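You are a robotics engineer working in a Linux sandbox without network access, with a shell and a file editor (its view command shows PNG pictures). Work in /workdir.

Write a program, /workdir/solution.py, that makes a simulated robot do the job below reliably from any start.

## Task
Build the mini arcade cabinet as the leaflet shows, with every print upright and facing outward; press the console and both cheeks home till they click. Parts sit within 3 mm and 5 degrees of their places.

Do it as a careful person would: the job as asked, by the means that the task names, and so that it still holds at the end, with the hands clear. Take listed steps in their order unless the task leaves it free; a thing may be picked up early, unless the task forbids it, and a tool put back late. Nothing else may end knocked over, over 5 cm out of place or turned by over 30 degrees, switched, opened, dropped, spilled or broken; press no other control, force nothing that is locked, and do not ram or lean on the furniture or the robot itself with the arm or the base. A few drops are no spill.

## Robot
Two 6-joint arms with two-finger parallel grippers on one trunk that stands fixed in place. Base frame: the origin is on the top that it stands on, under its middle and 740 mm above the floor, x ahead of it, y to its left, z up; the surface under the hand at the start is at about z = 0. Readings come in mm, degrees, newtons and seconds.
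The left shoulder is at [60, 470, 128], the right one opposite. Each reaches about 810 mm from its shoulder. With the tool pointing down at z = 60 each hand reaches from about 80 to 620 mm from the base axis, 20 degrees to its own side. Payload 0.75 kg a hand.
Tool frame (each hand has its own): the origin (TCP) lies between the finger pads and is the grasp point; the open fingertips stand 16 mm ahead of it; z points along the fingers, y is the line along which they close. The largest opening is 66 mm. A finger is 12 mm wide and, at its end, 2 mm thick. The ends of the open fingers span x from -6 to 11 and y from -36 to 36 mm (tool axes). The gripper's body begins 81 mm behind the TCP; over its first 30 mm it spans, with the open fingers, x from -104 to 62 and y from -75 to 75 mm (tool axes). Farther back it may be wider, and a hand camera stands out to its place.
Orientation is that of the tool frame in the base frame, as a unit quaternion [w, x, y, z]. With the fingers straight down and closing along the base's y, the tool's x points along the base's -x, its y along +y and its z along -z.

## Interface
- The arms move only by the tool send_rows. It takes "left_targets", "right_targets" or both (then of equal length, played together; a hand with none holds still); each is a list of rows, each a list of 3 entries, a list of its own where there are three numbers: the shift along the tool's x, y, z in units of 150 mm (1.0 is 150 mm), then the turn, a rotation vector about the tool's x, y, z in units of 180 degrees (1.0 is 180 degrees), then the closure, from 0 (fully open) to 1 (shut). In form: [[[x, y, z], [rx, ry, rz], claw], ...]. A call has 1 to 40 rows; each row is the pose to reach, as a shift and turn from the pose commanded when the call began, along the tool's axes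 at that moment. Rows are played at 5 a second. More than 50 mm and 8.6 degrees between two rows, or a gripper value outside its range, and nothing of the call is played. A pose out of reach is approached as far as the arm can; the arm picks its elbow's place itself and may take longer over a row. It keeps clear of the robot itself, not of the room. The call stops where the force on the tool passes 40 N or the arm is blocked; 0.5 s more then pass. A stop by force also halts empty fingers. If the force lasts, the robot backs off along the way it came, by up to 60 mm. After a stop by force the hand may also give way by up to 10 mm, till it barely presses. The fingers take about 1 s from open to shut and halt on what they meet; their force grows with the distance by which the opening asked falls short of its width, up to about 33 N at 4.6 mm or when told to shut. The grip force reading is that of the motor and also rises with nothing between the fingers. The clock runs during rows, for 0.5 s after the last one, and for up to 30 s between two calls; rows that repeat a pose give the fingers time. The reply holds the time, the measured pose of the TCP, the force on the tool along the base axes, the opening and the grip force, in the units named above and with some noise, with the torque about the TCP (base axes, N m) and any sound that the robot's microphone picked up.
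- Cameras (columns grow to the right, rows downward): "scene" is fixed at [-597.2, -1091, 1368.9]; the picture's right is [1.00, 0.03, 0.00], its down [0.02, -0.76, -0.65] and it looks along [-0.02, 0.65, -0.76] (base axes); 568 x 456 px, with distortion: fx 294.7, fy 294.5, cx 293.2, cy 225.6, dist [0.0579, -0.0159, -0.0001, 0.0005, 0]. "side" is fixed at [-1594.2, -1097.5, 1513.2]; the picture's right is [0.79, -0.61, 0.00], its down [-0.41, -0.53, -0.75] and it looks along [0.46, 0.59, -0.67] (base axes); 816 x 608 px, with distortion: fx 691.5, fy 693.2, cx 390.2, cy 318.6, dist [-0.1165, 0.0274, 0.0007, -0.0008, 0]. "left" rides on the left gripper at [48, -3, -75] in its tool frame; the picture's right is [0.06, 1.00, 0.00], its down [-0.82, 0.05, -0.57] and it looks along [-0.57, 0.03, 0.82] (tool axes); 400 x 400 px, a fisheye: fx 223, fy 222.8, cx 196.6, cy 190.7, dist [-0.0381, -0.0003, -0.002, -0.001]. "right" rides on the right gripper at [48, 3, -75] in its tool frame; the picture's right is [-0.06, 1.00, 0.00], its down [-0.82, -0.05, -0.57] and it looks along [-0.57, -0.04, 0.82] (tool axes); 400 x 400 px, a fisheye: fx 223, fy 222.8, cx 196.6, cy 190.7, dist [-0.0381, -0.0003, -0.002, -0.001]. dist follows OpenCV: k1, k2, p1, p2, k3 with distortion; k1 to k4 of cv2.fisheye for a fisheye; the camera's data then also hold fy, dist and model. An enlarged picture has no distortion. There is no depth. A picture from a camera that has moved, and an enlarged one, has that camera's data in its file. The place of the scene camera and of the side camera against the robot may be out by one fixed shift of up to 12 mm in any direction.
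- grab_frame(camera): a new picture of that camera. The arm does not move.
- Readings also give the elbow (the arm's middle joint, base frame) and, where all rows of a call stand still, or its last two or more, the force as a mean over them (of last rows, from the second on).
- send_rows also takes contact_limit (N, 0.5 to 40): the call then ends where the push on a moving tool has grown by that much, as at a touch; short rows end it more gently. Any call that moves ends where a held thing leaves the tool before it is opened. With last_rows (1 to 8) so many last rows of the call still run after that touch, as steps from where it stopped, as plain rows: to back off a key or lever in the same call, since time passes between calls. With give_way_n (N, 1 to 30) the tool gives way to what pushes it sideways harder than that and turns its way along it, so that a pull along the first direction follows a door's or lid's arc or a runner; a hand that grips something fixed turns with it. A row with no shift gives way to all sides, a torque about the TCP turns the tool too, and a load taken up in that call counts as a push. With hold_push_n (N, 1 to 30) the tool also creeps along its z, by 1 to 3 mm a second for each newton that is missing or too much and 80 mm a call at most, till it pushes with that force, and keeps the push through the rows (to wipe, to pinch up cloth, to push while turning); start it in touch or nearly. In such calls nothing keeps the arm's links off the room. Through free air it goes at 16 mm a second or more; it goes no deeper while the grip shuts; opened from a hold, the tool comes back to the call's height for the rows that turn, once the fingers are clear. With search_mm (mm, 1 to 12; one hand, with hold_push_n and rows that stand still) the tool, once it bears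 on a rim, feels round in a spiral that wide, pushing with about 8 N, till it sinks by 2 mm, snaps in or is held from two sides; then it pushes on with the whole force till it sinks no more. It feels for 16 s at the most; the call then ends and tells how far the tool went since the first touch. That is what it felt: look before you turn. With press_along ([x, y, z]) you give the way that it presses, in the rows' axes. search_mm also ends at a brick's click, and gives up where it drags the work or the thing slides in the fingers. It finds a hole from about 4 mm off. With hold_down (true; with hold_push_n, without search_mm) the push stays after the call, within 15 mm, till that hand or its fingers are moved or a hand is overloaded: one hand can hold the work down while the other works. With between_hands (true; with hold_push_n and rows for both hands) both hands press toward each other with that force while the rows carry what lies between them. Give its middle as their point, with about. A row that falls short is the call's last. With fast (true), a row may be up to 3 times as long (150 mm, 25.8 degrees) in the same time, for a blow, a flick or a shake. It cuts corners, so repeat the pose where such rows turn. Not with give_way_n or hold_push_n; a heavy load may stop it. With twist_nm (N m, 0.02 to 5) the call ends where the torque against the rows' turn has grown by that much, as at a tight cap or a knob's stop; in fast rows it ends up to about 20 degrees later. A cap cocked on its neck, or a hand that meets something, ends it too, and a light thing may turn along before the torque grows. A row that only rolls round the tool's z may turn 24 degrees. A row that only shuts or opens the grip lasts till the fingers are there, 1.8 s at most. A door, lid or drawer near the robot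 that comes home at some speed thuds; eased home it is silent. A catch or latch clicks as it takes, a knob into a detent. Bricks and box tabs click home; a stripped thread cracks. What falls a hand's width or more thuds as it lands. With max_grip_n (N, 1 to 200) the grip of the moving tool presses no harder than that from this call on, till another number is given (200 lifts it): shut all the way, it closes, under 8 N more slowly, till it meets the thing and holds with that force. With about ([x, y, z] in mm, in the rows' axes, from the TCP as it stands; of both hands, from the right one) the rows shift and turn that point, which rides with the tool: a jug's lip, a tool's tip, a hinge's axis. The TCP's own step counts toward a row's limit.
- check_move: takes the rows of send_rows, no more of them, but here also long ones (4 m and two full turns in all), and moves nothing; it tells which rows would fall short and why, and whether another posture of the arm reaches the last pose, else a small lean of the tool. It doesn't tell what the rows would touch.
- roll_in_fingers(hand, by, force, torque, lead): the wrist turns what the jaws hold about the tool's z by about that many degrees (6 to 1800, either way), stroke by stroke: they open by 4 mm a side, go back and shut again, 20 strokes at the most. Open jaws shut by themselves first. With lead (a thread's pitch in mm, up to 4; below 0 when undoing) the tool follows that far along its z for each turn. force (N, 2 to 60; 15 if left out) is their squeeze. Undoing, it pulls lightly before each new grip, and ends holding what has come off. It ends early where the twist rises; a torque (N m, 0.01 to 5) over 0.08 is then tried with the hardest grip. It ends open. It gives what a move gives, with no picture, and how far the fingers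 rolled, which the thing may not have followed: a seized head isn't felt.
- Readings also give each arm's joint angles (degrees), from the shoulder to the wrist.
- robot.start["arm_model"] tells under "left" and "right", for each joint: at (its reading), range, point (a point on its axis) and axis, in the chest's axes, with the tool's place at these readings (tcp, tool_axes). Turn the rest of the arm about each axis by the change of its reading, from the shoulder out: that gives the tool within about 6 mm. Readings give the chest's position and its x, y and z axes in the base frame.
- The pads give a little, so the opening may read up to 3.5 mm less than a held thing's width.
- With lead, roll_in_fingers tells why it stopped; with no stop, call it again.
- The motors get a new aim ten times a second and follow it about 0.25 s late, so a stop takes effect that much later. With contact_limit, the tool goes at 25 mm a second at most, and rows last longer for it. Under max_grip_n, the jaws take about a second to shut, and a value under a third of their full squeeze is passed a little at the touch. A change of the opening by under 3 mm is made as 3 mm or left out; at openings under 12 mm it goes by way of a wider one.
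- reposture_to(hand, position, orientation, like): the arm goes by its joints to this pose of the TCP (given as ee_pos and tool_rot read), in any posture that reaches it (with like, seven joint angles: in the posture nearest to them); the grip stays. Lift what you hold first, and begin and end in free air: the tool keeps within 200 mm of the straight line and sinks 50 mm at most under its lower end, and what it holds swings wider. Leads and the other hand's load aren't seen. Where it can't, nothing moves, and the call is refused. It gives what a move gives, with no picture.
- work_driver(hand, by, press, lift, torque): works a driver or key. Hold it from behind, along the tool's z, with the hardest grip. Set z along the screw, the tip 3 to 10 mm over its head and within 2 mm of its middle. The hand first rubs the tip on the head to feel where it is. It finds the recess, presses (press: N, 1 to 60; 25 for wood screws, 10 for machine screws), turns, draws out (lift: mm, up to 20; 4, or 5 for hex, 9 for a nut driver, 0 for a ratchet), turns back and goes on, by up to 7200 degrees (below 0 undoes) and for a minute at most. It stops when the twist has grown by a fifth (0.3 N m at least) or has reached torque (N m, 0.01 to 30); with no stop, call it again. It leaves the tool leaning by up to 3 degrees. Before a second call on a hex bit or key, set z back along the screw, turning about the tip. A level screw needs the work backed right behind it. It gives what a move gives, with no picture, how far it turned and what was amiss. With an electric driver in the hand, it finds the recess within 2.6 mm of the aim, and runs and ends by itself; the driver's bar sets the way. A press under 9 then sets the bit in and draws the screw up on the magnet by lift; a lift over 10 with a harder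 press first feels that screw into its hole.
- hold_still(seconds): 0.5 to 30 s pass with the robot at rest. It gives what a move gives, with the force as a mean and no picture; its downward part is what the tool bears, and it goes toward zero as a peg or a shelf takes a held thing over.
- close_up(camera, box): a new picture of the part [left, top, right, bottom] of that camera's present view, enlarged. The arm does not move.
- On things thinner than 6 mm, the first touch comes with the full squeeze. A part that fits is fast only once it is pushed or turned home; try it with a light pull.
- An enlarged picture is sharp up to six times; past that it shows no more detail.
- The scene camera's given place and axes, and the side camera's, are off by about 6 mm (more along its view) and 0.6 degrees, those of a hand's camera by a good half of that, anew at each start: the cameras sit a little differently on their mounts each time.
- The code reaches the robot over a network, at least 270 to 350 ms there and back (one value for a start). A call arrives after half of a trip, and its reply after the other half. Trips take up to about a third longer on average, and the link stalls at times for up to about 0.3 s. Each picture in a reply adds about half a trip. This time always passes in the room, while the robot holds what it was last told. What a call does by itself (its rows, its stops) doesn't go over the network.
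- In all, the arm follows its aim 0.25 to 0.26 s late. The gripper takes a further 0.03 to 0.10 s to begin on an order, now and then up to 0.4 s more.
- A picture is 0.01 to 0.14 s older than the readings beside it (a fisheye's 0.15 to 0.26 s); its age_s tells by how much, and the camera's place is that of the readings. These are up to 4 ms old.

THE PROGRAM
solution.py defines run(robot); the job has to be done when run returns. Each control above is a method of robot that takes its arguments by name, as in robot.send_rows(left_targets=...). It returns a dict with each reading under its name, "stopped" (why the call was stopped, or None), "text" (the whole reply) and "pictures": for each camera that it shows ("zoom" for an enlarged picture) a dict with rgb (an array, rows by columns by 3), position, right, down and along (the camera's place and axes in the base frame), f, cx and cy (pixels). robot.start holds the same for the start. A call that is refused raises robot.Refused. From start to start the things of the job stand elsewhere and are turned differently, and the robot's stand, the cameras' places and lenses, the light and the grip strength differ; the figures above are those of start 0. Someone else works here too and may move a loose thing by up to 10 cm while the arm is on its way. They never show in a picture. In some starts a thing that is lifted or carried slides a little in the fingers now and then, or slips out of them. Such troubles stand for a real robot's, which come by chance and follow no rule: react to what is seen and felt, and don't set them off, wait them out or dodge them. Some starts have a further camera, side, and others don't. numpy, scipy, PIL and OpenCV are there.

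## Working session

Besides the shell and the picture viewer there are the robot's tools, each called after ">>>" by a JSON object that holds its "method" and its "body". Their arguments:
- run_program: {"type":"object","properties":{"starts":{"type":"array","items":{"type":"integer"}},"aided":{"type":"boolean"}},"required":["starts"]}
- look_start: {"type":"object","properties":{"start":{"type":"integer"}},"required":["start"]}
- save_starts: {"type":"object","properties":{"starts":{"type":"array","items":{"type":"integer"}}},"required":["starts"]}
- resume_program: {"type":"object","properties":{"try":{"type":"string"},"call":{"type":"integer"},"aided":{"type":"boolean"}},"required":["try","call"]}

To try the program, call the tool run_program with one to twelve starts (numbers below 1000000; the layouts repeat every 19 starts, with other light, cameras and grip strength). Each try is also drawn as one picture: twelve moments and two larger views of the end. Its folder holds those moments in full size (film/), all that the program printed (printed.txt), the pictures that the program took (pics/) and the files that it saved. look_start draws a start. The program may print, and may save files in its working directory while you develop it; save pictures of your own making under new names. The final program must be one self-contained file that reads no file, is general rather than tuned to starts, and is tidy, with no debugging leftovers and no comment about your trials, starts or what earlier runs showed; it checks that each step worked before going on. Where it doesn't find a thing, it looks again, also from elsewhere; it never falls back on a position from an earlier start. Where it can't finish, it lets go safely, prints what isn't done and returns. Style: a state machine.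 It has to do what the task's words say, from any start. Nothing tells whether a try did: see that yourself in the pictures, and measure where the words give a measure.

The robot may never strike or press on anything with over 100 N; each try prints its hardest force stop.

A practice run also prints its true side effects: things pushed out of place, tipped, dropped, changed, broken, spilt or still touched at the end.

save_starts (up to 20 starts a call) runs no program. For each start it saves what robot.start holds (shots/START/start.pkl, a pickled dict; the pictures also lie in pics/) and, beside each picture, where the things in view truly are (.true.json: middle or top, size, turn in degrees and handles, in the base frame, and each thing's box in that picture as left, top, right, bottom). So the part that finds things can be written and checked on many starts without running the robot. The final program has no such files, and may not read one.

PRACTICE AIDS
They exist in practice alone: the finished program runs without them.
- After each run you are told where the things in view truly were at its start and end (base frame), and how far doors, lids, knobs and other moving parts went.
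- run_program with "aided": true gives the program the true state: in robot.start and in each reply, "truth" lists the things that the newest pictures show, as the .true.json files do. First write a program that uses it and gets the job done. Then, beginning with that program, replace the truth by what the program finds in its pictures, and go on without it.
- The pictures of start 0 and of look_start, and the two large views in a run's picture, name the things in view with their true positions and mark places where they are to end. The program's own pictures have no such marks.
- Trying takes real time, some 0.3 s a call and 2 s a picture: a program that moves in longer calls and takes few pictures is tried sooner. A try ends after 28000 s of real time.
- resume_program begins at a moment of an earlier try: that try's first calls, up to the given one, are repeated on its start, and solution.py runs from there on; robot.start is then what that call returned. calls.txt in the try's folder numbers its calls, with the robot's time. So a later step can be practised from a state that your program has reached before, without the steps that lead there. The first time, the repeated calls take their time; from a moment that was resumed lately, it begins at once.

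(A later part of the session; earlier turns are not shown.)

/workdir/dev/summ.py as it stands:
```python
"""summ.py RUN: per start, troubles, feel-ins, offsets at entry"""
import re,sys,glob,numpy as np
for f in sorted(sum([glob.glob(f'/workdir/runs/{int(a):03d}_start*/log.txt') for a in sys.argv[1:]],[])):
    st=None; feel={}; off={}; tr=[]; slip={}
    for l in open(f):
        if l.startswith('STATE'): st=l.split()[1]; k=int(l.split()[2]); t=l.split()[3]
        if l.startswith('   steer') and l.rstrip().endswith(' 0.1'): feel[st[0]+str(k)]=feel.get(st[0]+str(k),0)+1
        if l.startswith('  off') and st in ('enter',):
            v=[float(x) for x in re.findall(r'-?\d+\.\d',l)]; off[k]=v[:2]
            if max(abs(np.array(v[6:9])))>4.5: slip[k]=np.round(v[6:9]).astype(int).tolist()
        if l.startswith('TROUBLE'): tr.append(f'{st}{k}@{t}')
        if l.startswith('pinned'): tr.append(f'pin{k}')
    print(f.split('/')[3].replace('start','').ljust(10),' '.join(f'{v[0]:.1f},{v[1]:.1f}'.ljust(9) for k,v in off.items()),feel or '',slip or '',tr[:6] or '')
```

```bash
cd /workdir; sed -n '/STATE align 2/,/STATE seat 2/p' runs/015_start24/log.txt | cut -c1-100 | grep -v settle; sed -n '/STATE align 5/,/STATE seat 5/p' runs/015_start25/log.txt | cut -c1-100| grep -v settle
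```

```text
STATE align 2 285.7
  pic 41 r plinth:0.83(0.7,0.8)
  pic 42 l plinth:0.80(1.3,0.5) console:0.87(1.0,0.5)
  off [-0.1 -0.1 39.1  0.1  0.4  0.4] [ 0.4 -0.0  0.9 -0.2 -0.4  0.3]
  pic 43 l plinth:0.80(0.4,0.3) console:0.79(0.5,0.2)
  off [-0.5 -0.1 12.6  0.0  0.2  0.2] [ 0.3  0.1  0.8 -0.1 -0.3  0.4]
  pic 44 r plinth:0.89(0.6,0.4) console:0.65(1.7,1.2)
  off [ 0.8 -0.4 12.2  0.3 -0.4 -0.1] [ 1.2 -0.1  1.4  0.0 -0.8  0.1]
STATE enter 2 293.7
   steer [ 0.9 -0.1 12.0  0.3 -0.4 -0.1] [-0.3  2.4  1.5] 1.2 1.3
   steer [ 0.8  0.0 11.9  0.3 -0.4 -0.1] [-0.7 -2.2  1.9] 1.3 1.3
   steer [ 0.1  0.4 10.5  0.3 -0.3 -0.1] [-0.5 -2.8  1.7] 1.0 1.3
   steer [-1.1  1.2 10.5  0.4 -0.0 -0.1] [-0.5  1.3  2.4] 2.1 1.3
   steer [-0.6  0.7  8.1  0.5  0.0 -0.1] [1.1 3.3 1.9] 1.8 1.3
   steer [ 1.1 -0.1  4.6  0.3 -0.1 -0.1] [1.6 5.1 1.6] 1.8 1.3
   steer [ 1.2 -0.2  4.6  0.3 -0.1 -0.1] [-0.4 -1.6  0.4] -0.1 1.3
   steer [ 1.1 -0.1  4.5  0.3 -0.1 -0.1] [-1.0 -1.5  1.5] 0.9 1.3
   steer [ 0.9 -0.0  2.4  0.3 -0.1 -0.1] [-0.7 -4.0  1.9] 1.0 1.3
   steer [ 0.7 -0.1  1.1  0.3 -0.3 -0.1] [-1.8 -5.8 -0.2] -1.5 1.3
   steer [ 0.8  0.1 -1.4  0.2 -0.5 -0.1] [-2.5 -8.2  0.2] -1.5 1.3
   steer [ 0.3  0.3 -1.6  0.2 -0.4 -0.1] [-1.3 -6.4  1.1] -0.2 1.3
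   steer [ 0.3  0.4 -1.6  0.2 -0.4 -0.3] [-0.1 -5.8  4.6] 3.1 1.3
   steer [ 0.3  0.6 -1.7  0.4 -0.4 -0.4] [-1.4 -6.5  5.4] 3.6 1.3
   steer [ 0.2  0.6 -1.7  0.4 -0.4 -0.4] [-0.9 -6.3  9.2] 7.4 1.3
   steer [-1.0  0.6 -1.8  0.4 -0.4 -0.4] [-0.1 -1.4 11.2] 9.8 0.1
   steer [-1.0  0.6 -1.8  0.4 -0.4 -0.4] [ 0.4 -2.5 11.4] 10.0 0.1
   steer [-0.8  0.5 -2.1  0.3 -0.3 -0.4] [ 0.6  1.0 12.8] 11.8 0.1
   steer [ 1.8  0.5 -2.1  0.3 -0.3 -0.4] [ 1.0 -0.5 10.5] 9.5 0.1
   steer [ 1.5  0.4 -2.4  0.3 -0.3 -0.4] [-0.3 -7.3 10.6] 9.0 0.1
   steer [ 1.5  0.4 -2.4  0.3 -0.3 -0.4] [-0.4 -9.6 10.2] 8.6 0.1
   steer [ 0.2 -1.6 -2.4  0.3 -0.3 -0.4] [ -2.6 -13.7   8.4] 6.5 0.1
   steer [ 0.1 -1.6 -2.4  0.3 -0.3 -0.4] [ -2.9 -18.0   7.7] 5.5 0.1
   steer [ 0.1 -1.5 -2.4  0.4 -0.4 -0.3] [ -3.8 -17.8   7.4] 5.0 0.1
   steer [ 0.1  2.4 -2.3  0.3 -0.5 -0.3] [ -3.3 -14.7   8.6] 6.4 0.1
   steer [ 0.1  2.4 -2.3  0.3 -0.5 -0.3] [ -1.2 -12.1   9.4] 7.5 0.1
   steer [ 0.1  2.4 -2.3  0.3 -0.5 -0.3] [ -1.4 -11.2  10.1] 8.3 0.1
   steer [-2.5  0.5 -2.4  0.4 -0.4 -0.3] [ 1.0 -0.8 12.7] 11.8 0.1
   steer [-2.3  0.3 -4.9  0.5 -0.2 -0.5] [1.1 0.7 3.0] 2.4 0.1
   steer [ 0.3  0.5 -5.9  0.6 -0.1 -0.6] [2.0 0.8 3.9] 3.6 1.3
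  pic 45 l plinth:0.78(0.5,0.2) console:0.81(1.0,0.5)
  off [-0.7  0.5 -6.1  0.4  0.2 -0.2] [ 0.4 -0.2  1.2 -0.2 -0.5  0.3]
STATE seat 2 328.8
STATE align 5 583.2
  pic 77 l yellow:0.76(0.8,0.6) black:0.90(0.5,0.5)
  pic 78 r yellow:0.74(0.4,1.0) black:0.82(0.5,0.4) service:0.87(3.6,0.8)
  off [ 1.1  2.0 34.0  0.7  0.2 -0.1] [-0.5  0.5 -2.2  0.3  0.6  0.0]
  pic 79 r yellow:0.93(0.6,0.3) black:0.95(0.6,0.3) service:0.85(1.2,0.4)
  off [ 2.3  0.6 12.9  0.3 -0.4  0.3] [ 0.2  1.0 -2.5  0.5  0.4  0.2]
  pic 80 l yellow:0.82(0.6,0.2) black:0.96(0.8,0.1) service:0.84(1.2,1.4)
  off [ 1.7  0.1 12.4  0.3 -0.7  0.2] [-0.8  0.4 -2.4  0.4 -0.0  0.3]
STATE enter 5 590.2
   steer [ 0.4  0.1 11.7  0.3 -0.7  0.2] [  5.3 -12.9   6.8] 1.7 1.3
   steer [ 0.0 -0.1 10.6  0.2 -0.8  0.2] [  4.8 -13.3   6.7] 1.6 1.3
   steer [ 0.2  0.0  8.4  0.3 -0.7  0.3] [  4.9 -13.1   5.9] 0.9 1.3
   steer [-0.6 -0.1  7.1  0.3 -0.7  0.3] [  5.6 -12.1   6.3] 1.6 1.3
   steer [-0.0 -0.2  6.6  0.2 -0.8  0.3] [  4.6 -11.7   6.6] 2.1 1.3
   steer [-0.3  0.2  4.6  0.2 -0.7  0.4] [  5.5 -12.0   6.2] 1.6 1.3
   steer [ 0.6  0.4  4.6  0.3 -1.0  0.3] [  4.8 -12.1   6.3] 1.8 1.3
   steer [ 1.2  0.4  3.8  0.3 -1.0  0.3] [  5.0 -12.0   4.9] 0.4 1.3
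   steer [ 0.5 -0.1  3.5  0.2 -0.8  0.3] [  3.7 -10.6   4.6] 1.3 1.3
   steer [-1.5 -0.2  0.8  0.2 -0.5  0.4] [  4.5 -10.9   6.7] 2.4 1.3
   steer [-1.3 -0.3  0.9  0.2 -0.6  0.4] [  4.4 -11.2   6.9] 2.5 1.3
   steer [-1.4 -0.3  0.9  0.2 -0.6  0.4] [ 0.7 -2.4  1.8] 0.6 1.3
   steer [-1.0 -0.1  1.1  0.2 -0.7  0.4] [ 0.1 -0.9 -0.3] -1.0 1.3
   steer [-0.5 -0.1  1.3  0.2 -0.9  0.5] [-0.7  3.3 -1.8] -1.2 1.3
   steer [ 1.2  0.5  1.7  0.4 -1.1  0.5] [-1.3  0.5  0.7] 0.5 1.3
   steer [ 2.2  0.5  0.6  0.3 -1.2  0.5] [ 2.9 -4.6  4.9] 2.9 1.3
   steer [ 1.5  0.5 -0.1  0.4 -1.1  0.5] [ 3.5 -7.2  8.8] 6.1 1.3
   steer [ 0.1  0.5 -0.1  0.4 -1.1  0.5] [ 2.0 -4.1  4.7] 3.0 0.1
   steer [-2.3  0.3  0.1  0.3 -0.6  0.4] [-2.7  8.0 -5.6] -2.4 0.1
   steer [-1.8  0.2 -0.4  0.3 -0.5  0.6] [-3.6  9.8 -6.5] -2.8 0.1
   steer [ 0.8  0.2 -0.4  0.3 -0.5  0.4] [-1.6  4.8 -2.5] -1.0 0.1
   steer [ 0.9  0.2 -0.5  0.3 -0.5  0.4] [ 0.3 -1.4  2.2] 1.6 0.1
   steer [ 0.9  0.1 -0.7  0.3 -0.5  0.4] [ 0.2 -1.2  2.0] 1.4 0.1
   steer [-0.2 -2.1 -1.5  0.3 -0.5  0.6] [ 1.2 -4.2  4.7] 3.0 0.1
   steer [-0.2 -2.4 -1.7  0.2 -0.5  0.4] [ 0.7 -1.4  0.7] 0.2 0.1
   steer [-0.4 -1.8 -1.8  0.1 -0.5  0.4] [-0.9  2.5 -1.5] -0.7 0.1
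   steer [-0.4  2.7 -1.8  0.2 -0.5  0.4] [-2.3  5.0 -3.2] -1.4 0.1
   steer [-0.3  2.6 -1.8  0.1 -0.5  0.4] [0.0 0.3 0.7] 0.6 0.1
   steer [-0.3  1.0 -1.8  0.1 -0.4  0.6] [ 0.1  2.0 -1.0] -0.5 0.1
   steer [-2.8 -1.0 -2.0  0.1 -0.4  0.6] [-2.1  8.1 -4.2] -1.8 0.1
   steer [-1.5 -0.6 -2.0  0.2 -0.3  0.6] [-4.0 11.8 -5.6] -1.9 0.1
   steer [-1.1 -0.7 -2.2  0.1 -0.2  0.6] [-5.7 11.9 -6.0] -2.2 0.1
   steer [ 4.3 -0.6 -2.2  0.1 -0.2  0.4] [ 2.0 -1.8  3.5] 2.1 0.1
   steer [ 2.7  0.0 -8.5 -0.0  0.3  0.5] [  4.5 -10.4   4.0] 0.3 0.1
  pic 81 r yellow:0.92(0.3,0.3) black:0.94(0.6,0.3) service:0.91(1.1,0.8)
  off [-0.7 -0.2 -8.4 -0.0  1.0  0.2] [-1.6  0.2 -2.4  0.3  0.6 -0.1]
STATE seat 5 627.1
```

>>> {"method": "run_program", "body": {"starts": [37,38,39,40,41,42,43,44,45,46,47,48]}}

```text
start 37: the program ran to its end; ended at 830 s after 593 calls; force stops 0; side effects: none; picture: runs/016_start37/film.png
truly, at the start (base frame, mm): cabinet plinth middle [185.0, 30.0, 15.0], turned 150.0 degrees; battery pack middle [204.0, -210.0, 22.0], turned -90.0 degrees; service panel middle [170.0, 243.0, 74.0], turned -91.0 degrees; screen panel middle [126.0, 244.0, 49.0], turned -91.0 degrees; marquee roof middle [134.0, -210.0, 17.0], turned -90.0 degrees; control console middle [272.0, -180.0, 37.0], turned -74.0 degrees; yellow side cheek middle [241.0, 282.0, 80.0], turned -91.0 degrees; black side cheek middle [240.0, 202.0, 80.0], turned -91.0 degrees; mug middle [640.0, -530.0, 48.0], turned -50.0 degrees; panel rack middle [198.0, 243.0, 10.0], turned -91.0 degrees; yellow t-shirt middle [349.0, 517.0, 32.0], its own corners (two of the hem, then the upper outer ends) [[345.0, 596.0, 1.0], [353.0, 524.0, 1.0], [251.0, 468.0, 1.0], [426.0, 572.0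, 1.0]], the middle of its top edge [327.0, 433.0, 5.0], 20% lying open; cabinet parts tray middle [200.0, -210.0, 6.0], turned -90.0 degrees; mini cabinet leaflet middle [495.0, 37.0, 133.0], turned -77.0 degrees
truly, at the end (base frame, mm): cabinet plinth middle [184.0, 56.0, 15.0], turned -76.0 degrees; service panel middle [223.0, 66.0, 89.0], turned -76.0 degrees; screen panel middle [193.0, 58.0, 114.0], turned -76.0 degrees; marquee roof middle [204.0, 61.0, 163.0], turned -76.0 degrees; control console middle [165.0, 51.0, 52.0], turned -76.0 degrees; yellow side cheek middle [172.0, 97.0, 85.0], turned -76.0 degrees; black side cheek middle [193.0, 14.0, 85.0], turned -76.0 degrees; yellow t-shirt middle [349.0, 517.0, 32.0], its own corners (two of the hem, then the upper outer ends) [[345.0, 596.0, 1.0], [353.0, 524.0, 1.0], [251.0, 468.0, 1.0], [426.0, 572.0, 1.0]], the middle of its top edge [327.0, 433.0, 5.0], 20% lying open; panel rack middle [194.0, 249.0, 10.0], turned -91.0 degrees; cabinet parts tray middle [199.0, -212.0, 6.0], turned -90.0 degrees; mini cabinet leaflet middle [495.0, 37.0, 133.0], turned -77.0 degrees; yellow filament spool middle [630.0, 551.0, 90.0], turned -105.0 degrees; mug middle [640.0, -530.0, 48.0], turned -50.0 degrees; black filament spool middle [630.0, 555.0, 30.0], turned -65.0 degrees
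The cabinet is built.

start 38: the program ran to its end; ended at 800 s after 577 calls; force stops 0; side effects: none; picture: runs/016_start38/film.png
truly, at the start (base frame, mm): cabinet plinth middle [250.0, -10.0, 15.0], turned 42.0 degrees; battery pack middle [206.0, -260.0, 22.0], turned -90.0 degrees; service panel middle [163.0, 195.0, 74.0], turned -93.0 degrees; screen panel middle [119.0, 197.0, 49.0], turned -93.0 degrees; marquee roof middle [136.0, -260.0, 17.0], turned -90.0 degrees; control console middle [270.0, -228.0, 37.0], turned -106.0 degrees; yellow side cheek middle [236.0, 231.0, 80.0], turned -93.0 degrees; black side cheek middle [232.0, 152.0, 80.0], turned -93.0 degrees; mini cabinet leaflet middle [517.0, -62.0, 133.0], turned -85.0 degrees; panel rack middle [191.0, 194.0, 10.0], turned -93.0 degrees; cabinet parts tray middle [202.0, -260.0, 6.0], turned -90.0 degrees; yellow t-shirt middle [349.0, 467.0, 32.0], its own corners (two of the hem, then the upper outer ends) [[345.0, 546.0, 1.0], [353.0, 474.0, 1.0], [251.0, 418.0, 1.0], [426.0, 522.0, 1.0]], the middle of its top edge [327.0, 383.0, 5.0], 20% lying open; yellow filament spool middle [630.0, 501.0, 90.0], turned -105.0 degrees
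truly, at the end (base frame, mm): cabinet plinth middle [198.0, 3.0, 15.0], turned -77.0 degrees; battery pack middle [221.0, 9.0, 37.0], turned -77.0 degrees; service panel middle [237.0, 13.0, 89.0], turned -77.0 degrees; screen panel middle [207.0, 5.0, 114.0], turned -77.0 degrees; marquee roof middle [217.0, 8.0, 163.0], turned -76.0 degrees; control console middle [178.0, -2.0, 52.0], turned -77.0 degrees; yellow side cheek middle [186.0, 44.0, 85.0], turned -76.0 degrees; black side cheek middle [206.0, -39.0, 85.0], turned -77.0 degrees; yellow t-shirt middle [349.0, 467.0, 32.0], its own corners (two of the hem, then the upper outer ends) [[345.0, 546.0, 1.0], [353.0, 474.0, 1.0], [251.0, 418.0, 1.0], [426.0, 522.0, 1.0]], the middle of its top edge [327.0, 383.0, 5.0], 20% lying open; cabinet parts tray middle [201.0, -262.0, 6.0], turned -90.0 degrees; panel rack middle [189.0, 199.0, 10.0], turned -93.0 degrees; mini cabinet leaflet middle [517.0, -62.0, 133.0], turned -85.0 degrees; yellow filament spool middle [630.0, 501.0, 90.0], turned -105.0 degrees; black filament spool middle [630.0, 505.0, 30.0], turned -65.0 degrees
The cabinet is built.

start 39: the program ran to its end; ended at 792 s after 574 calls; force stops 0; side effects: none; picture: runs/016_start39/film.png
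truly, at the start (base frame, mm): cabinet plinth middle [185.0, -29.0, 15.0], turned -18.0 degrees; battery pack middle [204.0, -260.0, 22.0], turned -90.0 degrees; service panel middle [171.0, 193.0, 74.0], turned -96.0 degrees; screen panel middle [127.0, 198.0, 49.0], turned -96.0 degrees; marquee roof middle [134.0, -260.0, 17.0], turned -90.0 degrees; control console middle [272.0, -260.0, 37.0], turned -90.0 degrees; yellow side cheek middle [246.0, 225.0, 80.0], turned -96.0 degrees; black side cheek middle [237.0, 145.0, 80.0], turned -96.0 degrees; panel rack middle [198.0, 190.0, 10.0], turned -96.0 degrees; mini cabinet leaflet middle [520.0, -25.0, 133.0], turned -87.0 degrees; cabinet parts tray middle [200.0, -260.0, 6.0], turned -90.0 degrees; yellow t-shirt middle [349.0, 467.0, 32.0], its own corners (two of the hem, then the upper outer ends) [[344.0, 546.0, 1.0], [353.0, 474.0, 1.0], [251.0, 418.0, 1.0], [426.0, 522.0, 1.0]], the middle of its top edge [327.0, 383.0, 5.0], 20% lying open
truly, at the end (base frame, mm): cabinet plinth middle [189.0, 9.0, 15.0], turned -75.0 degrees; battery pack middle [212.0, 16.0, 37.0], turned -75.0 degrees; service panel middle [228.0, 19.0, 89.0], turned -75.0 degrees; screen panel middle [198.0, 12.0, 114.0], turned -75.0 degrees; marquee roof middle [209.0, 15.0, 163.0], turned -75.0 degrees; control console middle [170.0, 4.0, 52.0], turned -75.0 degrees; yellow side cheek middle [176.0, 50.0, 85.0], turned -75.0 degrees; black side cheek middle [198.0, -33.0, 85.0], turned -75.0 degrees; yellow t-shirt middle [349.0, 467.0, 32.0], its own corners (two of the hem, then the upper outer ends) [[344.0, 546.0, 1.0], [353.0, 474.0, 1.0], [251.0, 418.0, 1.0], [426.0, 522.0, 1.0]], the middle of its top edge [327.0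, 383.0, 5.0], 20% lying open; cabinet parts tray middle [198.0, -262.0, 6.0], turned -90.0 degrees; panel rack middle [196.0, 196.0, 10.0], turned -97.0 degrees; mini cabinet leaflet middle [520.0, -25.0, 133.0], turned -87.0 degrees; yellow filament spool middle [630.0, 501.0, 90.0], turned -105.0 degrees; black filament spool middle [630.0, 505.0, 30.0], turned -65.0 degrees
In the state 'grasp': the plinth is no longer where it was seen
The cabinet is built.

start 40: the program ran to its end; ended at 822 s after 569 calls; force stops 0; side effects: none; picture: runs/016_start40/film.png
truly, at the start (base frame, mm): cabinet plinth middle [255.0, 78.0, 15.0], turned 154.0 degrees; battery pack middle [204.0, -160.0, 22.0], turned -90.0 degrees; service panel middle [170.0, 280.0, 74.0], turned -81.0 degrees; screen panel middle [127.0, 273.0, 49.0], turned -81.0 degrees; marquee roof middle [134.0, -160.0, 17.0], turned -90.0 degrees; control console middle [272.0, -160.0, 37.0], turned -90.0 degrees; yellow side cheek middle [235.0, 330.0, 80.0], turned -81.0 degrees; black side cheek middle [247.0, 251.0, 80.0], turned -81.0 degrees; mug middle [640.0, -480.0, 48.0], turned -50.0 degrees; yellow t-shirt middle [349.0, 567.0, 32.0], its own corners (two of the hem, then the upper outer ends) [[345.0, 646.0, 1.0], [353.0, 574.0, 1.0], [251.0, 518.0, 1.0], [426.0, 622.0, 1.0]], the middle of its top edge [327.0, 483.0, 5.0], 20% lying open; panel rack middle [198.0, 284.0, 10.0], turned -81.0 degrees; cabinet parts tray middle [200.0, -160.0, 6.0], turned -90.0 degrees; yellow filament spool middle [630.0, 601.0, 90.0], turned -105.0 degrees; mini cabinet leaflet middle [501.0, 61.0, 133.0], turned -99.0 degrees
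truly, at the end (base frame, mm): cabinet plinth middle [179.0, 62.0, 15.0], turned -76.0 degrees; battery pack middle [202.0, 68.0, 37.0], turned 103.0 degrees; service panel middle [217.0, 72.0, 89.0], turned -77.0 degrees; screen panel middle [187.0, 65.0, 114.0], turned -77.0 degrees; marquee roof middle [198.0, 67.0, 163.0], turned -76.0 degrees; control console middle [159.0, 58.0, 52.0], turned -76.0 degrees; yellow side cheek middle [167.0, 104.0, 85.0], turned -77.0 degrees; black side cheek middle [187.0, 20.0, 85.0], turned -77.0 degrees; panel rack middle [196.0, 288.0, 10.0], turned -82.0 degrees; yellow t-shirt middle [349.0, 567.0, 32.0], its own corners (two of the hem, then the upper outer ends) [[345.0, 646.0, 1.0], [353.0, 574.0, 1.0], [251.0, 518.0, 1.0], [426.0, 622.0, 1.0]], the middle of its top edge [327.0, 483.0, 5.0], 20% lying open; cabinet parts tray middle [199.0, -162.0, 6.0], turned -90.0 degrees; mini cabinet leaflet middle [501.0, 61.0, 133.0], turned -99.0 degrees; mug middle [640.0, -480.0, 48.0], turned -50.0 degrees
The cabinet is built.

start 41: the program ran to its end; ended at 1026 s after 685 calls; force stops 0; side effects: none; picture: runs/016_start41/film.png
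truly, at the start (base frame, mm): cabinet plinth middle [216.0, -28.0, 15.0], turned -162.0 degrees; battery pack middle [225.0, -288.0, 22.0], turned -89.0 degrees; service panel middle [173.0, 189.0, 74.0], turned -86.0 degrees; screen panel middle [129.0, 186.0, 49.0], turned -86.0 degrees; marquee roof middle [48.0, -211.0, 12.0], turned -109.0 degrees; control console middle [293.0, -287.0, 37.0], turned -89.0 degrees; yellow side cheek middle [241.0, 233.0, 80.0], turned -86.0 degrees; black side cheek middle [246.0, 153.0, 80.0], turned -86.0 degrees; mini cabinet leaflet middle [509.0, 0.0, 133.0], turned -99.0 degrees; panel rack middle [201.0, 191.0, 10.0], turned -86.0 degrees; yellow t-shirt middle [349.0, 467.0, 32.0], its own corners (two of the hem, then the upper outer ends) [[345.0, 546.0, 1.0], [353.0, 474.0, 1.0], [251.0, 418.0, 1.0], [426.0, 522.0, 1.0]], the middle of its top edge [327.0, 383.0, 5.0], 20% lying open; cabinet parts tray middle [221.0, -289.0, 6.0], turned -89.0 degrees; yellow filament spool middle [630.0, 501.0, 90.0], turned -105.0 degrees; black filament spool middle [630.0, 505.0, 30.0], turned -65.0 degrees
truly, at the end (base frame, mm): cabinet plinth middle [189.0, 7.0, 15.0], turned -75.0 degrees; battery pack middle [212.0, 13.0, 37.0], turned -75.0 degrees; service panel middle [228.0, 17.0, 89.0], turned -75.0 degrees; screen panel middle [198.0, 9.0, 114.0], turned -75.0 degrees; marquee roof middle [208.0, 12.0, 163.0], turned -75.0 degrees; control console middle [170.0, 1.0, 52.0], turned -75.0 degrees; yellow side cheek middle [176.0, 48.0, 85.0], turned -75.0 degrees; black side cheek middle [198.0, -35.0, 85.0], turned -75.0 degrees; yellow t-shirt middle [349.0, 467.0, 32.0], its own corners (two of the hem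, then the upper outer ends) [[345.0, 546.0, 1.0], [353.0, 474.0, 1.0], [251.0, 418.0, 1.0], [426.0, 522.0, 1.0]], the middle of its top edge [327.0, 383.0, 5.0], 20% lying open; cabinet parts tray middle [219.0, -290.0, 6.0], turned -89.0 degrees; panel rack middle [200.0, 194.0, 10.0], turned -87.0 degrees; yellow filament spool middle [630.0, 501.0, 90.0], turned -105.0 degrees; mini cabinet leaflet middle [509.0, 0.0, 133.0], turned -99.0 degrees; black filament spool middle [630.0, 505.0, 30.0], turned -65.0 degrees
In the state 'survey': the tray is not to be seen standing anywhere
In the state 'grasp': the plinth is no longer where it was seen
The cabinet is built.

start 42: the program ran to its end; ended at 927 s after 618 calls; force stops 0; side effects: none; picture: runs/016_start42/film.png
truly, at the start (base frame, mm): cabinet plinth middle [267.0, 11.0, 15.0], turned 177.0 degrees; battery pack middle [235.0, -214.0, 22.0], turned -78.0 degrees; service panel middle [167.0, 233.0, 74.0], turned -91.0 degrees; screen panel middle [123.0, 234.0, 49.0], turned -91.0 degrees; marquee roof middle [31.0, -180.0, 12.0], turned 109.0 degrees; control console middle [302.0, -199.0, 37.0], turned -78.0 degrees; yellow side cheek middle [239.0, 271.0, 80.0], turned -91.0 degrees; black side cheek middle [237.0, 191.0, 80.0], turned -91.0 degrees; mini cabinet leaflet middle [535.0, 40.0, 133.0], turned -96.0 degrees; cabinet parts tray middle [231.0, -215.0, 6.0], turned -78.0 degrees; panel rack middle [195.0, 232.0, 10.0], turned -91.0 degrees; yellow t-shirt middle [349.0, 517.0, 32.0], its own corners (two of the hem, then the upper outer ends) [[344.0, 596.0, 1.0], [353.0, 524.0, 1.0], [251.0, 468.0, 1.0], [426.0, 572.0, 1.0]], the middle of its top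 edge [327.0, 433.0, 5.0], 20% lying open
truly, at the end (base frame, mm): cabinet plinth middle [197.0, 49.0, 15.0], turned -75.0 degrees; battery pack middle [220.0, 56.0, 37.0], turned 105.0 degrees; service panel middle [236.0, 60.0, 89.0], turned -75.0 degrees; screen panel middle [206.0, 51.0, 114.0], turned -75.0 degrees; marquee roof middle [216.0, 54.0, 163.0], turned -75.0 degrees; control console middle [178.0, 44.0, 52.0], turned -75.0 degrees; yellow side cheek middle [184.0, 90.0, 85.0], turned -75.0 degrees; black side cheek middle [206.0, 7.0, 85.0], turned -75.0 degrees; cabinet parts tray middle [230.0, -216.0, 6.0], turned -78.0 degrees; yellow t-shirt middle [349.0, 517.0, 32.0], its own corners (two of the hem, then the upper outer ends) [[344.0, 596.0, 1.0], [353.0, 524.0, 1.0], [251.0, 468.0, 1.0], [426.0, 572.0, 1.0]], the middle of its top edge [327.0, 433.0, 5.0], 20% lying open; panel rack middle [192.0, 236.0, 10.0], turned -92.0 degrees; mini cabinet leaflet middle [535.0, 40.0, 133.0], turned -96.0 degrees; yellow filament spool middle [630.0, 551.0, 90.0], turned -105.0 degrees; mug middle [640.0, -530.0, 48.0], turned -50.0 degrees
In the state 'carry_over': the right arm was stopped: stopped in row 4 (right hand): the held thing left the tool; the commanded pose is now the measured one
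The cabinet is built.

start 43: the program ran to its end; ended at 826 s after 580 calls; force stops 0; side effects: none; picture: runs/016_start43/film.png
truly, at the start (base frame, mm): cabinet plinth middle [236.0, 5.0, 15.0], turned 18.0 degrees; battery pack middle [204.0, -260.0, 22.0], turned -90.0 degrees; service panel middle [172.0, 200.0, 74.0], turned -90.0 degrees; screen panel middle [128.0, 200.0, 49.0], turned -90.0 degrees; marquee roof middle [134.0, -260.0, 17.0], turned -90.0 degrees; control console middle [272.0, -260.0, 37.0], turned -90.0 degrees; yellow side cheek middle [243.0, 240.0, 80.0], turned -90.0 degrees; black side cheek middle [243.0, 160.0, 80.0], turned -90.0 degrees; mini cabinet leaflet middle [537.0, -47.0, 133.0], turned -82.0 degrees; panel rack middle [200.0, 200.0, 10.0], turned -90.0 degrees; yellow t-shirt middle [349.0, 467.0, 32.0], its own corners (two of the hem, then the upper outer ends) [[345.0, 546.0, 1.0], [353.0, 474.0, 1.0], [251.0, 418.0, 1.0], [426.0, 522.0, 1.0]], the middle of its top edge [327.0, 383.0, 5.0], 20% lying open; cabinet parts tray middle [200.0, -260.0, 6.0], turned -90.0 degrees; yellow filament spool middle [630.0, 501.0, 90.0], turned -105.0 degrees
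truly, at the end (base frame, mm): cabinet plinth middle [193.0, 5.0, 15.0], turned -76.0 degrees; battery pack middle [216.0, 11.0, 37.0], turned 104.0 degrees; service panel middle [232.0, 15.0, 89.0], turned -76.0 degrees; screen panel middle [202.0, 7.0, 114.0], turned -76.0 degrees; marquee roof middle [212.0, 9.0, 163.0], turned -76.0 degrees; control console middle [173.0, 0.0, 52.0], turned -76.0 degrees; yellow side cheek middle [180.0, 46.0, 85.0], turned -76.0 degrees; black side cheek middle [201.0, -37.0, 85.0], turned -76.0 degrees; yellow t-shirt middle [349.0, 467.0, 32.0], its own corners (two of the hem, then the upper outer ends) [[345.0, 546.0, 1.0], [353.0, 474.0, 1.0], [251.0, 418.0, 1.0], [426.0, 522.0, 1.0]], the middle of its top edge [327.0, 383.0, 5.0], 20% lying open; cabinet parts tray middle [199.0, -262.0, 6.0], turned -90.0 degrees; panel rack middle [197.0, 207.0, 10.0], turned -90.0 degrees; mini cabinet leaflet middle [537.0, -47.0, 133.0], turned -82.0 degrees; yellow filament spool middle [630.0, 501.0, 90.0], turned -105.0 degrees; black filament spool middle [630.0, 505.0, 30.0], turned -65.0 degrees
The cabinet is built.

start 44: the program ran to its end; ended at 1013 s after 679 calls; force stops 0; side effects: none; picture: runs/016_start44/film.png
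truly, at the start (base frame, mm): cabinet plinth middle [163.0, -6.0, 15.0], turned 156.0 degrees; battery pack middle [204.0, -260.0, 22.0], turned -90.0 degrees; service panel middle [162.0, 197.0, 74.0], turned -86.0 degrees; screen panel middle [118.0, 195.0, 49.0], turned -86.0 degrees; marquee roof middle [134.0, -260.0, 17.0], turned -90.0 degrees; control console middle [272.0, -260.0, 37.0], turned -90.0 degrees; yellow side cheek middle [230.0, 242.0, 80.0], turned -86.0 degrees; black side cheek middle [235.0, 162.0, 80.0], turned -86.0 degrees; mini cabinet leaflet middle [491.0, -44.0, 133.0], turned -74.0 degrees; panel rack middle [190.0, 199.0, 10.0], turned -86.0 degrees; yellow t-shirt middle [349.0, 467.0, 32.0], its own corners (two of the hem, then the upper outer ends) [[344.0, 546.0, 1.0], [353.0, 474.0, 1.0], [251.0, 418.0, 1.0], [426.0, 522.0, 1.0]], the middle of its top edge [327.0, 383.0, 5.0], 20% lying open; cabinet parts tray middle [200.0, -260.0, 6.0], turned -90.0 degrees; yellow filament spool middle [630.0, 501.0, 90.0], turned -105.0 degrees; black filament spool middle [630.0, 505.0, 30.0], turned -65.0 degrees
truly, at the end (base frame, mm): cabinet plinth middle [192.0, 8.0, 15.0], turned -77.0 degrees; battery pack middle [215.0, 14.0, 37.0], turned 103.0 degrees; service panel middle [231.0, 17.0, 89.0], turned -77.0 degrees; screen panel middle [201.0, 10.0, 114.0], turned -77.0 degrees; marquee roof middle [211.0, 12.0, 163.0], turned -76.0 degrees; control console middle [172.0, 3.0, 52.0], turned -76.0 degrees; yellow side cheek middle [180.0, 49.0, 85.0], turned -77.0 degrees; black side cheek middle [200.0, -35.0, 85.0], turned -77.0 degrees; yellow t-shirt middle [349.0, 467.0, 32.0], its own corners (two of the hem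, then the upper outer ends) [[344.0, 546.0, 1.0], [353.0, 474.0, 1.0], [251.0, 418.0, 1.0], [426.0, 522.0, 1.0]], the middle of its top edge [327.0, 383.0, 5.0], 20% lying open; cabinet parts tray middle [200.0, -261.0, 6.0], turned -90.0 degrees; panel rack middle [188.0, 203.0, 10.0], turned -87.0 degrees; mini cabinet leaflet middle [491.0, -44.0, 133.0], turned -74.0 degrees; yellow filament spool middle [630.0, 501.0, 90.0], turned -105.0 degrees; black filament spool middle [630.0, 505.0, 30.0], turned -65.0 degrees
In the state 'grasp': the plinth is no longer where it was seen
In the state 'check': the yellow cheek is not seen in its seat
In the state 'check': the yellow cheek is not seen in its seat
In the state 'check': the yellow cheek is not seen in its seat
The cabinet is built.

start 45: the program ran to its end; ended at 837 s after 575 calls; force stops 0; side effects: none; picture: runs/016_start45/film.png
truly, at the start (base frame, mm): cabinet plinth middle [242.0, -30.0, 15.0], turned -98.0 degrees; battery pack middle [240.0, -301.0, 22.0], turned -38.0 degrees; service panel middle [158.0, 207.0, 74.0], turned -103.0 degrees; screen panel middle [115.0, 217.0, 49.0], turned -103.0 degrees; marquee roof middle [120.0, -258.0, 17.0], turned -98.0 degrees; control console middle [352.0, -205.0, 32.0], turned 84.0 degrees; yellow side cheek middle [236.0, 229.0, 80.0], turned -103.0 degrees; black side cheek middle [217.0, 152.0, 80.0], turned -103.0 degrees; mini cabinet leaflet middle [537.0, -72.0, 133.0], turned -99.0 degrees; panel rack middle [185.0, 200.0, 10.0], turned -103.0 degrees; yellow t-shirt middle [349.0, 467.0, 32.0], its own corners (two of the hem, then the upper outer ends) [[345.0, 546.0, 1.0], [353.0, 474.0, 1.0], [251.0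, 418.0, 1.0], [426.0, 522.0, 1.0]], the middle of its top edge [327.0, 383.0, 5.0], 20% lying open; cabinet parts tray middle [185.0, -267.0, 6.0], turned -98.0 degrees; yellow filament spool middle [630.0, 501.0, 90.0], turned -105.0 degrees; black filament spool middle [630.0, 505.0, 30.0], turned -65.0 degrees
truly, at the end (base frame, mm): cabinet plinth middle [180.0, 2.0, 15.0], turned -74.0 degrees; battery pack middle [203.0, 9.0, 37.0], turned 106.0 degrees; service panel middle [218.0, 13.0, 89.0], turned -74.0 degrees; screen panel middle [189.0, 4.0, 114.0], turned -74.0 degrees; marquee roof middle [199.0, 8.0, 163.0], turned -74.0 degrees; control console middle [161.0, -4.0, 52.0], turned -74.0 degrees; yellow side cheek middle [166.0, 43.0, 85.0], turned -74.0 degrees; black side cheek middle [190.0, -40.0, 85.0], turned -74.0 degrees; yellow t-shirt middle [349.0, 467.0, 32.0], its own corners (two of the hem, then the upper outer ends) [[345.0, 546.0, 1.0], [353.0, 474.0, 1.0], [251.0, 418.0, 1.0], [426.0, 522.0, 1.0]], the middle of its top edge [327.0, 383.0, 5.0], 20% lying open; cabinet parts tray middle [185.0, -267.0, 6.0], turned -98.0 degrees; panel rack middle [182.0, 206.0, 10.0], turned -103.0 degrees; mini cabinet leaflet middle [537.0, -72.0, 133.0], turned -99.0 degrees; yellow filament spool middle [630.0, 501.0, 90.0], turned -105.0 degrees; black filament spool middle [630.0, 505.0, 30.0], turned -65.0 degrees
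The cabinet is built.

start 46: the program ran to its end; ended at 912 s after 639 calls; force stops 0; side effects: none; picture: runs/016_start46/film.png
truly, at the start (base frame, mm): cabinet plinth middle [265.0, -25.0, 15.0], turned 8.0 degrees; battery pack middle [213.0, -316.0, 23.0], turned -111.0 degrees; service panel middle [175.0, 209.0, 74.0], turned -90.0 degrees; screen panel middle [131.0, 209.0, 49.0], turned -90.0 degrees; marquee roof middle [23.0, -262.0, 12.0], turned -108.0 degrees; control console middle [360.0, -205.0, 32.0], turned 63.0 degrees; yellow side cheek middle [246.0, 249.0, 80.0], turned -90.0 degrees; black side cheek middle [246.0, 169.0, 80.0], turned -90.0 degrees; panel rack middle [203.0, 209.0, 10.0], turned -90.0 degrees; mini cabinet leaflet middle [523.0, -68.0, 133.0], turned -93.0 degrees; yellow t-shirt middle [349.0, 467.0, 32.0], its own corners (two of the hem, then the upper outer ends) [[344.0, 546.0, 1.0], [353.0, 474.0, 1.0], [251.0, 418.0, 1.0], [426.0, 522.0, 1.0]], the middle of its top edge [327.0, 383.0, 5.0], 20% lying open; cabinet parts tray middle [200.0, -260.0, 6.0], turned -90.0 degrees; yellow filament spool middle [630.0, 501.0, 90.0], turned -105.0 degrees; black filament spool middle [630.0, 505.0, 30.0], turned -65.0 degrees
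truly, at the end (base frame, mm): cabinet plinth middle [197.0, 14.0, 15.0], turned -74.0 degrees; service panel middle [236.0, 26.0, 89.0], turned -74.0 degrees; screen panel middle [206.0, 17.0, 114.0], turned -74.0 degrees; marquee roof middle [216.0, 20.0, 163.0], turned -74.0 degrees; control console middle [178.0, 9.0, 52.0], turned -74.0 degrees; yellow side cheek middle [183.0, 55.0, 85.0], turned -74.0 degrees; black side cheek middle [207.0, -27.0, 85.0], turned -74.0 degrees; yellow t-shirt middle [349.0, 467.0, 32.0], its own corners (two of the hem, then the upper outer ends) [[344.0, 546.0, 1.0], [353.0, 474.0, 1.0], [251.0, 418.0, 1.0], [426.0, 522.0, 1.0]], the middle of its top edge [327.0, 383.0, 5.0], 20% lying open; cabinet parts tray middle [194.0, -264.0, 6.0], turned -80.0 degrees; panel rack middle [200.0, 214.0, 10.0], turned -90.0 degrees; mini cabinet leaflet middle [523.0, -68.0, 133.0], turned -93.0 degrees; yellow filament spool middle [630.0, 501.0, 90.0], turned -105.0 degrees; black filament spool middle [630.0, 505.0, 30.0], turned -65.0 degrees
In the state 'grasp': the plinth is no longer under the hand
The cabinet is built.

start 47: the program ran to its end; ended at 536 s after 334 calls; force stops 0; side effects: mc right is still touched; picture: runs/016_start47/film.png
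truly, at the start (base frame, mm): cabinet plinth middle [176.0, -27.0, 15.0], turned 37.0 degrees; battery pack middle [204.0, -260.0, 22.0], turned -90.0 degrees; service panel middle [157.0, 187.0, 74.0], turned -91.0 degrees; screen panel middle [113.0, 187.0, 49.0], turned -91.0 degrees; marquee roof middle [29.0, -229.0, 12.0], turned 98.0 degrees; control console middle [266.0, -250.0, 37.0], turned 61.0 degrees; yellow side cheek middle [228.0, 226.0, 80.0], turned -91.0 degrees; black side cheek middle [227.0, 146.0, 80.0], turned -91.0 degrees; mini cabinet leaflet middle [494.0, -48.0, 133.0], turned -110.0 degrees; cabinet parts tray middle [200.0, -260.0, 6.0], turned -90.0 degrees; panel rack middle [185.0, 187.0, 10.0], turned -91.0 degrees; yellow t-shirt middle [349.0, 467.0, 32.0], its own corners (two of the hem, then the upper outer ends) [[344.0, 546.0, 1.0], [353.0, 474.0, 1.0], [251.0, 418.0, 1.0], [426.0, 522.0, 1.0]], the middle of its top edge [327.0, 383.0, 5.0], 20% lying open; yellow filament spool middle [630.0, 501.0, 90.0], turned -105.0 degrees
truly, at the end (base frame, mm): cabinet plinth middle [196.0, 6.0, 15.0], turned -76.0 degrees; battery pack middle [219.0, 12.0, 37.0], turned -76.0 degrees; service panel middle [155.0, 189.0, 74.0], turned -90.0 degrees; screen panel middle [111.0, 189.0, 49.0], turned -90.0 degrees; marquee roof middle [29.0, -229.0, 12.0], turned 98.0 degrees; control console middle [177.0, 1.0, 52.0], turned -76.0 degrees; yellow side cheek middle [184.0, 47.0, 85.0], turned -76.0 degrees; black side cheek middle [307.0, 338.0, 221.0], turned -119.0 degrees; yellow t-shirt middle [349.0, 467.0, 32.0], its own corners (two of the hem, then the upper outer ends) [[344.0, 546.0, 1.0], [353.0, 474.0, 1.0],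 [251.0, 418.0, 1.0], [426.0, 522.0, 1.0]], the middle of its top edge [327.0, 383.0, 5.0], 20% lying open; cabinet parts tray middle [200.0, -261.0, 6.0], turned -90.0 degrees; panel rack middle [183.0, 189.0, 10.0], turned -90.0 degrees; mini cabinet leaflet middle [494.0, -48.0, 133.0], turned -110.0 degrees; yellow filament spool middle [630.0, 501.0, 90.0], turned -105.0 degrees; black filament spool middle [630.0, 505.0, 30.0], turned -65.0 degrees
In the state 'align': a place is out of the left arm's reach
In the state 'carry_over': a place is out of the left arm's reach
In the state 'recover': there is no clear way for the left arm
In the state 'carry_over': a place is out of the left arm's reach
In the state 'recover': there is no clear way for the left arm
In the state 'carry_over': a place is out of the left arm's reach
In the state 'carry_over': a place is out of the left arm's reach
In the state 'carry_over': a place is out of the left arm's reach
In the state 'carry_over': a place is out of the left arm's reach
In the state 'carry_over': a place is out of the left arm's reach
In the state 'carry_over': a place is out of the left arm's reach
Not done: black cheek, service panel, screen panel, roof

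start 48: the program ran to its end; ended at 870 s after 577 calls; force stops 0; side effects: none; picture: runs/016_start48/film.png
truly, at the start (base frame, mm): cabinet plinth middle [173.0, -40.0, 15.0], turned -100.0 degrees; battery pack middle [204.0, -260.0, 22.0], turned -90.0 degrees; service panel middle [169.0, 166.0, 74.0], turned -81.0 degrees; screen panel middle [126.0, 159.0, 49.0], turned -81.0 degrees; marquee roof middle [134.0, -260.0, 17.0], turned -90.0 degrees; control console middle [32.0, -235.0, 32.0], turned -4.0 degrees; yellow side cheek middle [233.0, 216.0, 80.0], turned -81.0 degrees; black side cheek middle [245.0, 137.0, 80.0], turned -81.0 degrees; mini cabinet leaflet middle [519.0, -47.0, 133.0], turned -76.0 degrees; panel rack middle [197.0, 170.0, 10.0], turned -81.0 degrees; cabinet parts tray middle [200.0, -260.0, 6.0], turned -90.0 degrees; yellow t-shirt middle [349.0, 467.0, 32.0], its own corners (two of the hem, then the upper outer ends) [[345.0, 546.0, 1.0], [353.0, 474.0, 1.0], [251.0, 418.0, 1.0], [426.0, 522.0, 1.0]], the middle of its top edge [327.0, 383.0, 5.0], 20% lying open
truly, at the end (base frame, mm): cabinet plinth middle [190.0, 2.0, 15.0], turned -76.0 degrees; battery pack middle [214.0, 7.0, 37.0], turned 103.0 degrees; service panel middle [229.0, 11.0, 89.0], turned -77.0 degrees; screen panel middle [199.0, 4.0, 114.0], turned -76.0 degrees; marquee roof middle [209.0, 6.0, 163.0], turned -76.0 degrees; control console middle [171.0, -3.0, 52.0], turned -76.0 degrees; yellow side cheek middle [178.0, 43.0, 85.0], turned -77.0 degrees; black side cheek middle [198.0, -41.0, 85.0], turned -76.0 degrees; yellow t-shirt middle [349.0, 467.0, 32.0], its own corners (two of the hem, then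 the upper outer ends) [[345.0, 546.0, 1.0], [353.0, 474.0, 1.0], [251.0, 418.0, 1.0], [426.0, 522.0, 1.0]], the middle of its top edge [327.0, 383.0, 5.0], 20% lying open; cabinet parts tray middle [198.0, -262.0, 6.0], turned -90.0 degrees; panel rack middle [195.0, 176.0, 10.0], turned -81.0 degrees; mini cabinet leaflet middle [519.0, -47.0, 133.0], turned -76.0 degrees; yellow filament spool middle [630.0, 501.0, 90.0], turned -105.0 degrees; black filament spool middle [630.0, 505.0, 30.0], turned -65.0 degrees
In the state 'grasp': the roof is no longer under the hand
The cabinet is built.
```

```bash
cd /workdir; python dev/summ.py 16 | cut -c1-8,82-;  grep -vE "^   (steer|press)" runs/016_start47/log.txt | sed -n '/STATE find 4/,$p' | head -42 | cut -c1-130; echo; grep -h -B2 "^placed yellow" runs/016_start44/log.txt | cut -c1-120;  grep -vE "^   (steer|settle|press)" runs/016_start42/log.txt | grep -B5 -A9 "^TROUBLE" | cut -c1-140 | grep -v "view\|way"; grep "tray" runs/016_start41/log.txt | head -8 | cut -c1-150
```

```text
016_37  {'e1': 1}  
016_38    
016_39  {'e1': 2} {1: [0, 0, -5], 6: [5, 0, -3]} ['grasp0@88.5']
016_40    
016_41    ['survey0@0.0', 'grasp0@276.4']
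016_42  {'e1': 1} {7: [-2, 0, -11]} ['carry_over0@121.2']
016_43  {'e1': 9}  
016_44  {'e2': 13} {1: [-1, 0, -6]} ['grasp0@95.7', 'check3@439.7', 'check3@491.6', 'check3@542.6']
016_45  {'e1': 1} {4: [0, -4, 6]} 
016_46  {'e1': 2, 'e4': 14} {4: [-1, -2, 6]} ['grasp0@109.7', 'pin1']
016_47  'recover4@447.9', 'carry_over4@447.9', 'recover4@453.7', 'carry_over4@453.7']
016_48  {'e1': 1}  ['grasp7@766.8']
STATE find 4 394.9
  view left 45 33 1.0 27 60 12.2 2.6
  way left 9 [12.0 12.0] [-16.6  27.0 104.2 -52.6  89.8 -68.3]
  pic 56 l rack:0.87(1.1,0.5) black:0.92(1.9,0.5)
  option ('left', 10, 0.0, 13, [41.0, 58.0, 41.0])
STATE grasp 4 404.0
  way left 2 [12.0 12.0] [-61.9  14.1  79.0   2.9  87.3 -61.8]
  pic 57 l rack:0.57(1.0,0.7) black:0.86(0.9,0.7)
  pic 58 l rack:0.65(1.5,0.6) black:0.87(0.7,0.2)
   settle [ 0.3  0.3 -1.4] [-0.1  0.3 -0.2] [ 0.2 -0.7 -0.4 -0.2  0.0  0.2]
gripped black cheek 9.0 31.7 [ 0.0 -0.7 -0.7  0.2  0.5  0.3]
STATE lift 4 426.4
STATE carry_over 4 428.9
  view right 240 33 1.0 27 240 19.3 1.8
  pic 59 r plinth:0.68(1.0,1.0)
  way left 253 [12.0  8.9] [-73.7  54.8  24.5   3.1 101.4 -87.2]
STATE align 4 442.3
  pic 60 l plinth:0.81(1.2,0.4)
  pic 61 r plinth:0.56(1.6,1.9) black:0.78(20.5,2.7)
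   surprise black cheek [  2.7  -0.7 -20.4   0.6  -1.1   2.4]
  off [15.3  0.5  3.5  0.6 -1.6  2.3] [  3.2  -2.0 -19.5   0.0  -1.4   2.3]
   settle [-1.1  2.1 16.5] [ 1.4  0.9 -2.3] [ 0.1 -0.3 -1.7 -0.0  0.8 -0.1]
TROUBLE a place is out of the left arm's reach
STATE recover 4 444.1
STATE carry_over 4 446.2
  view right 240 33 1.0 27 240 23.8 19.5
  pic 62 r plinth:0.66(0.5,0.8)
TROUBLE a place is out of the left arm's reach
STATE recover 4 447.9
TROUBLE there is no clear way for the left arm
STATE recover 4 447.9
STATE carry_over 4 447.9
  view right 240 33 1.0 27 240 20.1 15.8
  pic 63 r plinth:0.64(0.3,0.5)
TROUBLE a place is out of the left arm's reach
STATE recover 4 453.7
TROUBLE there is no clear way for the left arm
STATE recover 4 453.7
STATE carry_over 4 453.7
  view right 255 45 1.0 27 30 19.1 3.2
  way right 18 [12.0 12.0] [ 54.5   5.6 131.3  93.6  22.4  12.4]
  pic 64 r plinth:0.79(1.3,0.6)

  pic 60 r plinth:0.58(3.9,1.1) yellow:0.87(2.3,0.5)
  off [ 0.6 -2.1 -9.1  0.0 -0.0 -0.5] [ 0.6 -2.1  1.2  0.0 -0.0 -0.5]
placed yellow cheek 1.4 [ 0.6 -2.1  1.2  0.0 -0.0 -0.5] 2.6 0.5 87.1
--
  pic 64 r plinth:0.59(0.3,0.7) yellow:0.90(2.8,0.4)
  off [ 0.7 -2.2 -9.2  0.0 -0.1 -0.4] [ 0.7 -2.2  1.1  0.0 -0.1 -0.4]
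placed yellow cheek 0.6 [ 0.7 -2.2  1.1  0.0 -0.1 -0.4] 2.6 0.4 89.8
--
  pic 68 r plinth:0.59(0.6,0.8) yellow:0.89(2.7,0.5)
  off [ 0.8 -2.2 -9.1  0.0 -0.1 -0.3] [ 0.8 -2.2  1.2  0.0 -0.1 -0.3]
placed yellow cheek 0.6 [ 0.8 -2.2  1.2  0.0 -0.1 -0.3] 2.6 0.3 88.7
--
  pic 72 r plinth:0.60(3.1,0.6) yellow:0.90(2.8,0.3)
  off [ 0.1  0.4 -9.5  0.1  0.1 -0.3] [ 0.1  0.4  0.8  0.1  0.1 -0.3]
placed yellow cheek 0.8 [ 0.1  0.4  0.8  0.1  0.1 -0.3] 0.9 0.3 89.5
gripped plinth 21.4 33.0 [-0.7 -0.2 -1.1 -0.1  0.3 -0.1]
STATE lift 0 118.8
STATE carry_over 0 121.2
   !! 123.3 ['stopped in row 4 (right hand): the held thing left the tool; the commanded pose is now the measured one']
TROUBLE the right arm was stopped: stopped in row 4 (right hand): the held thing left the tool; the commanded pose is now the measured one
STATE recover 0 123.3
STATE find 0 128.1
  identify plinth ['0.34/-0.09', '0.35/-0.07']
  pic 20 l plinth:0.35(6.2,4.0)
  recognise plinth [(1.72, 267, 12), (1.64, 267, 12), (1.55, 267, 12), (1.41, 267, 12)]
  identify plinth ['0.90/0.77', '0.73/0.55', '0.89/0.77', '0.73/0.55', '0.73/0.55', '0.90/0.78']
  pic 21 l plinth:0.90(0.9,0.3)
  recognise tray [(1.2, 228, -287), (1.2, 227, -286), (1.06, 220, -288), (0.88, 233, -286)]
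  identify tray ['0.51/0.45', '0.45/0.39', '0.48/0.42', '0.45/0.39', '0.40/0.34', '0.50/0.44']
  pic 16 r tray:0.51(13.5,3.1)
  recognise tray [(1.08, 230, -291), (1.0, 236, -277)]
  identify tray ['0.30/0.25', '0.28/0.23']
  pic 17 r tray:0.30(0.0,180.0)
  identify tray ['0.13/0.08', '0.13/0.08']
  pic 18 r tray:0.13(0.0,0.0)
```

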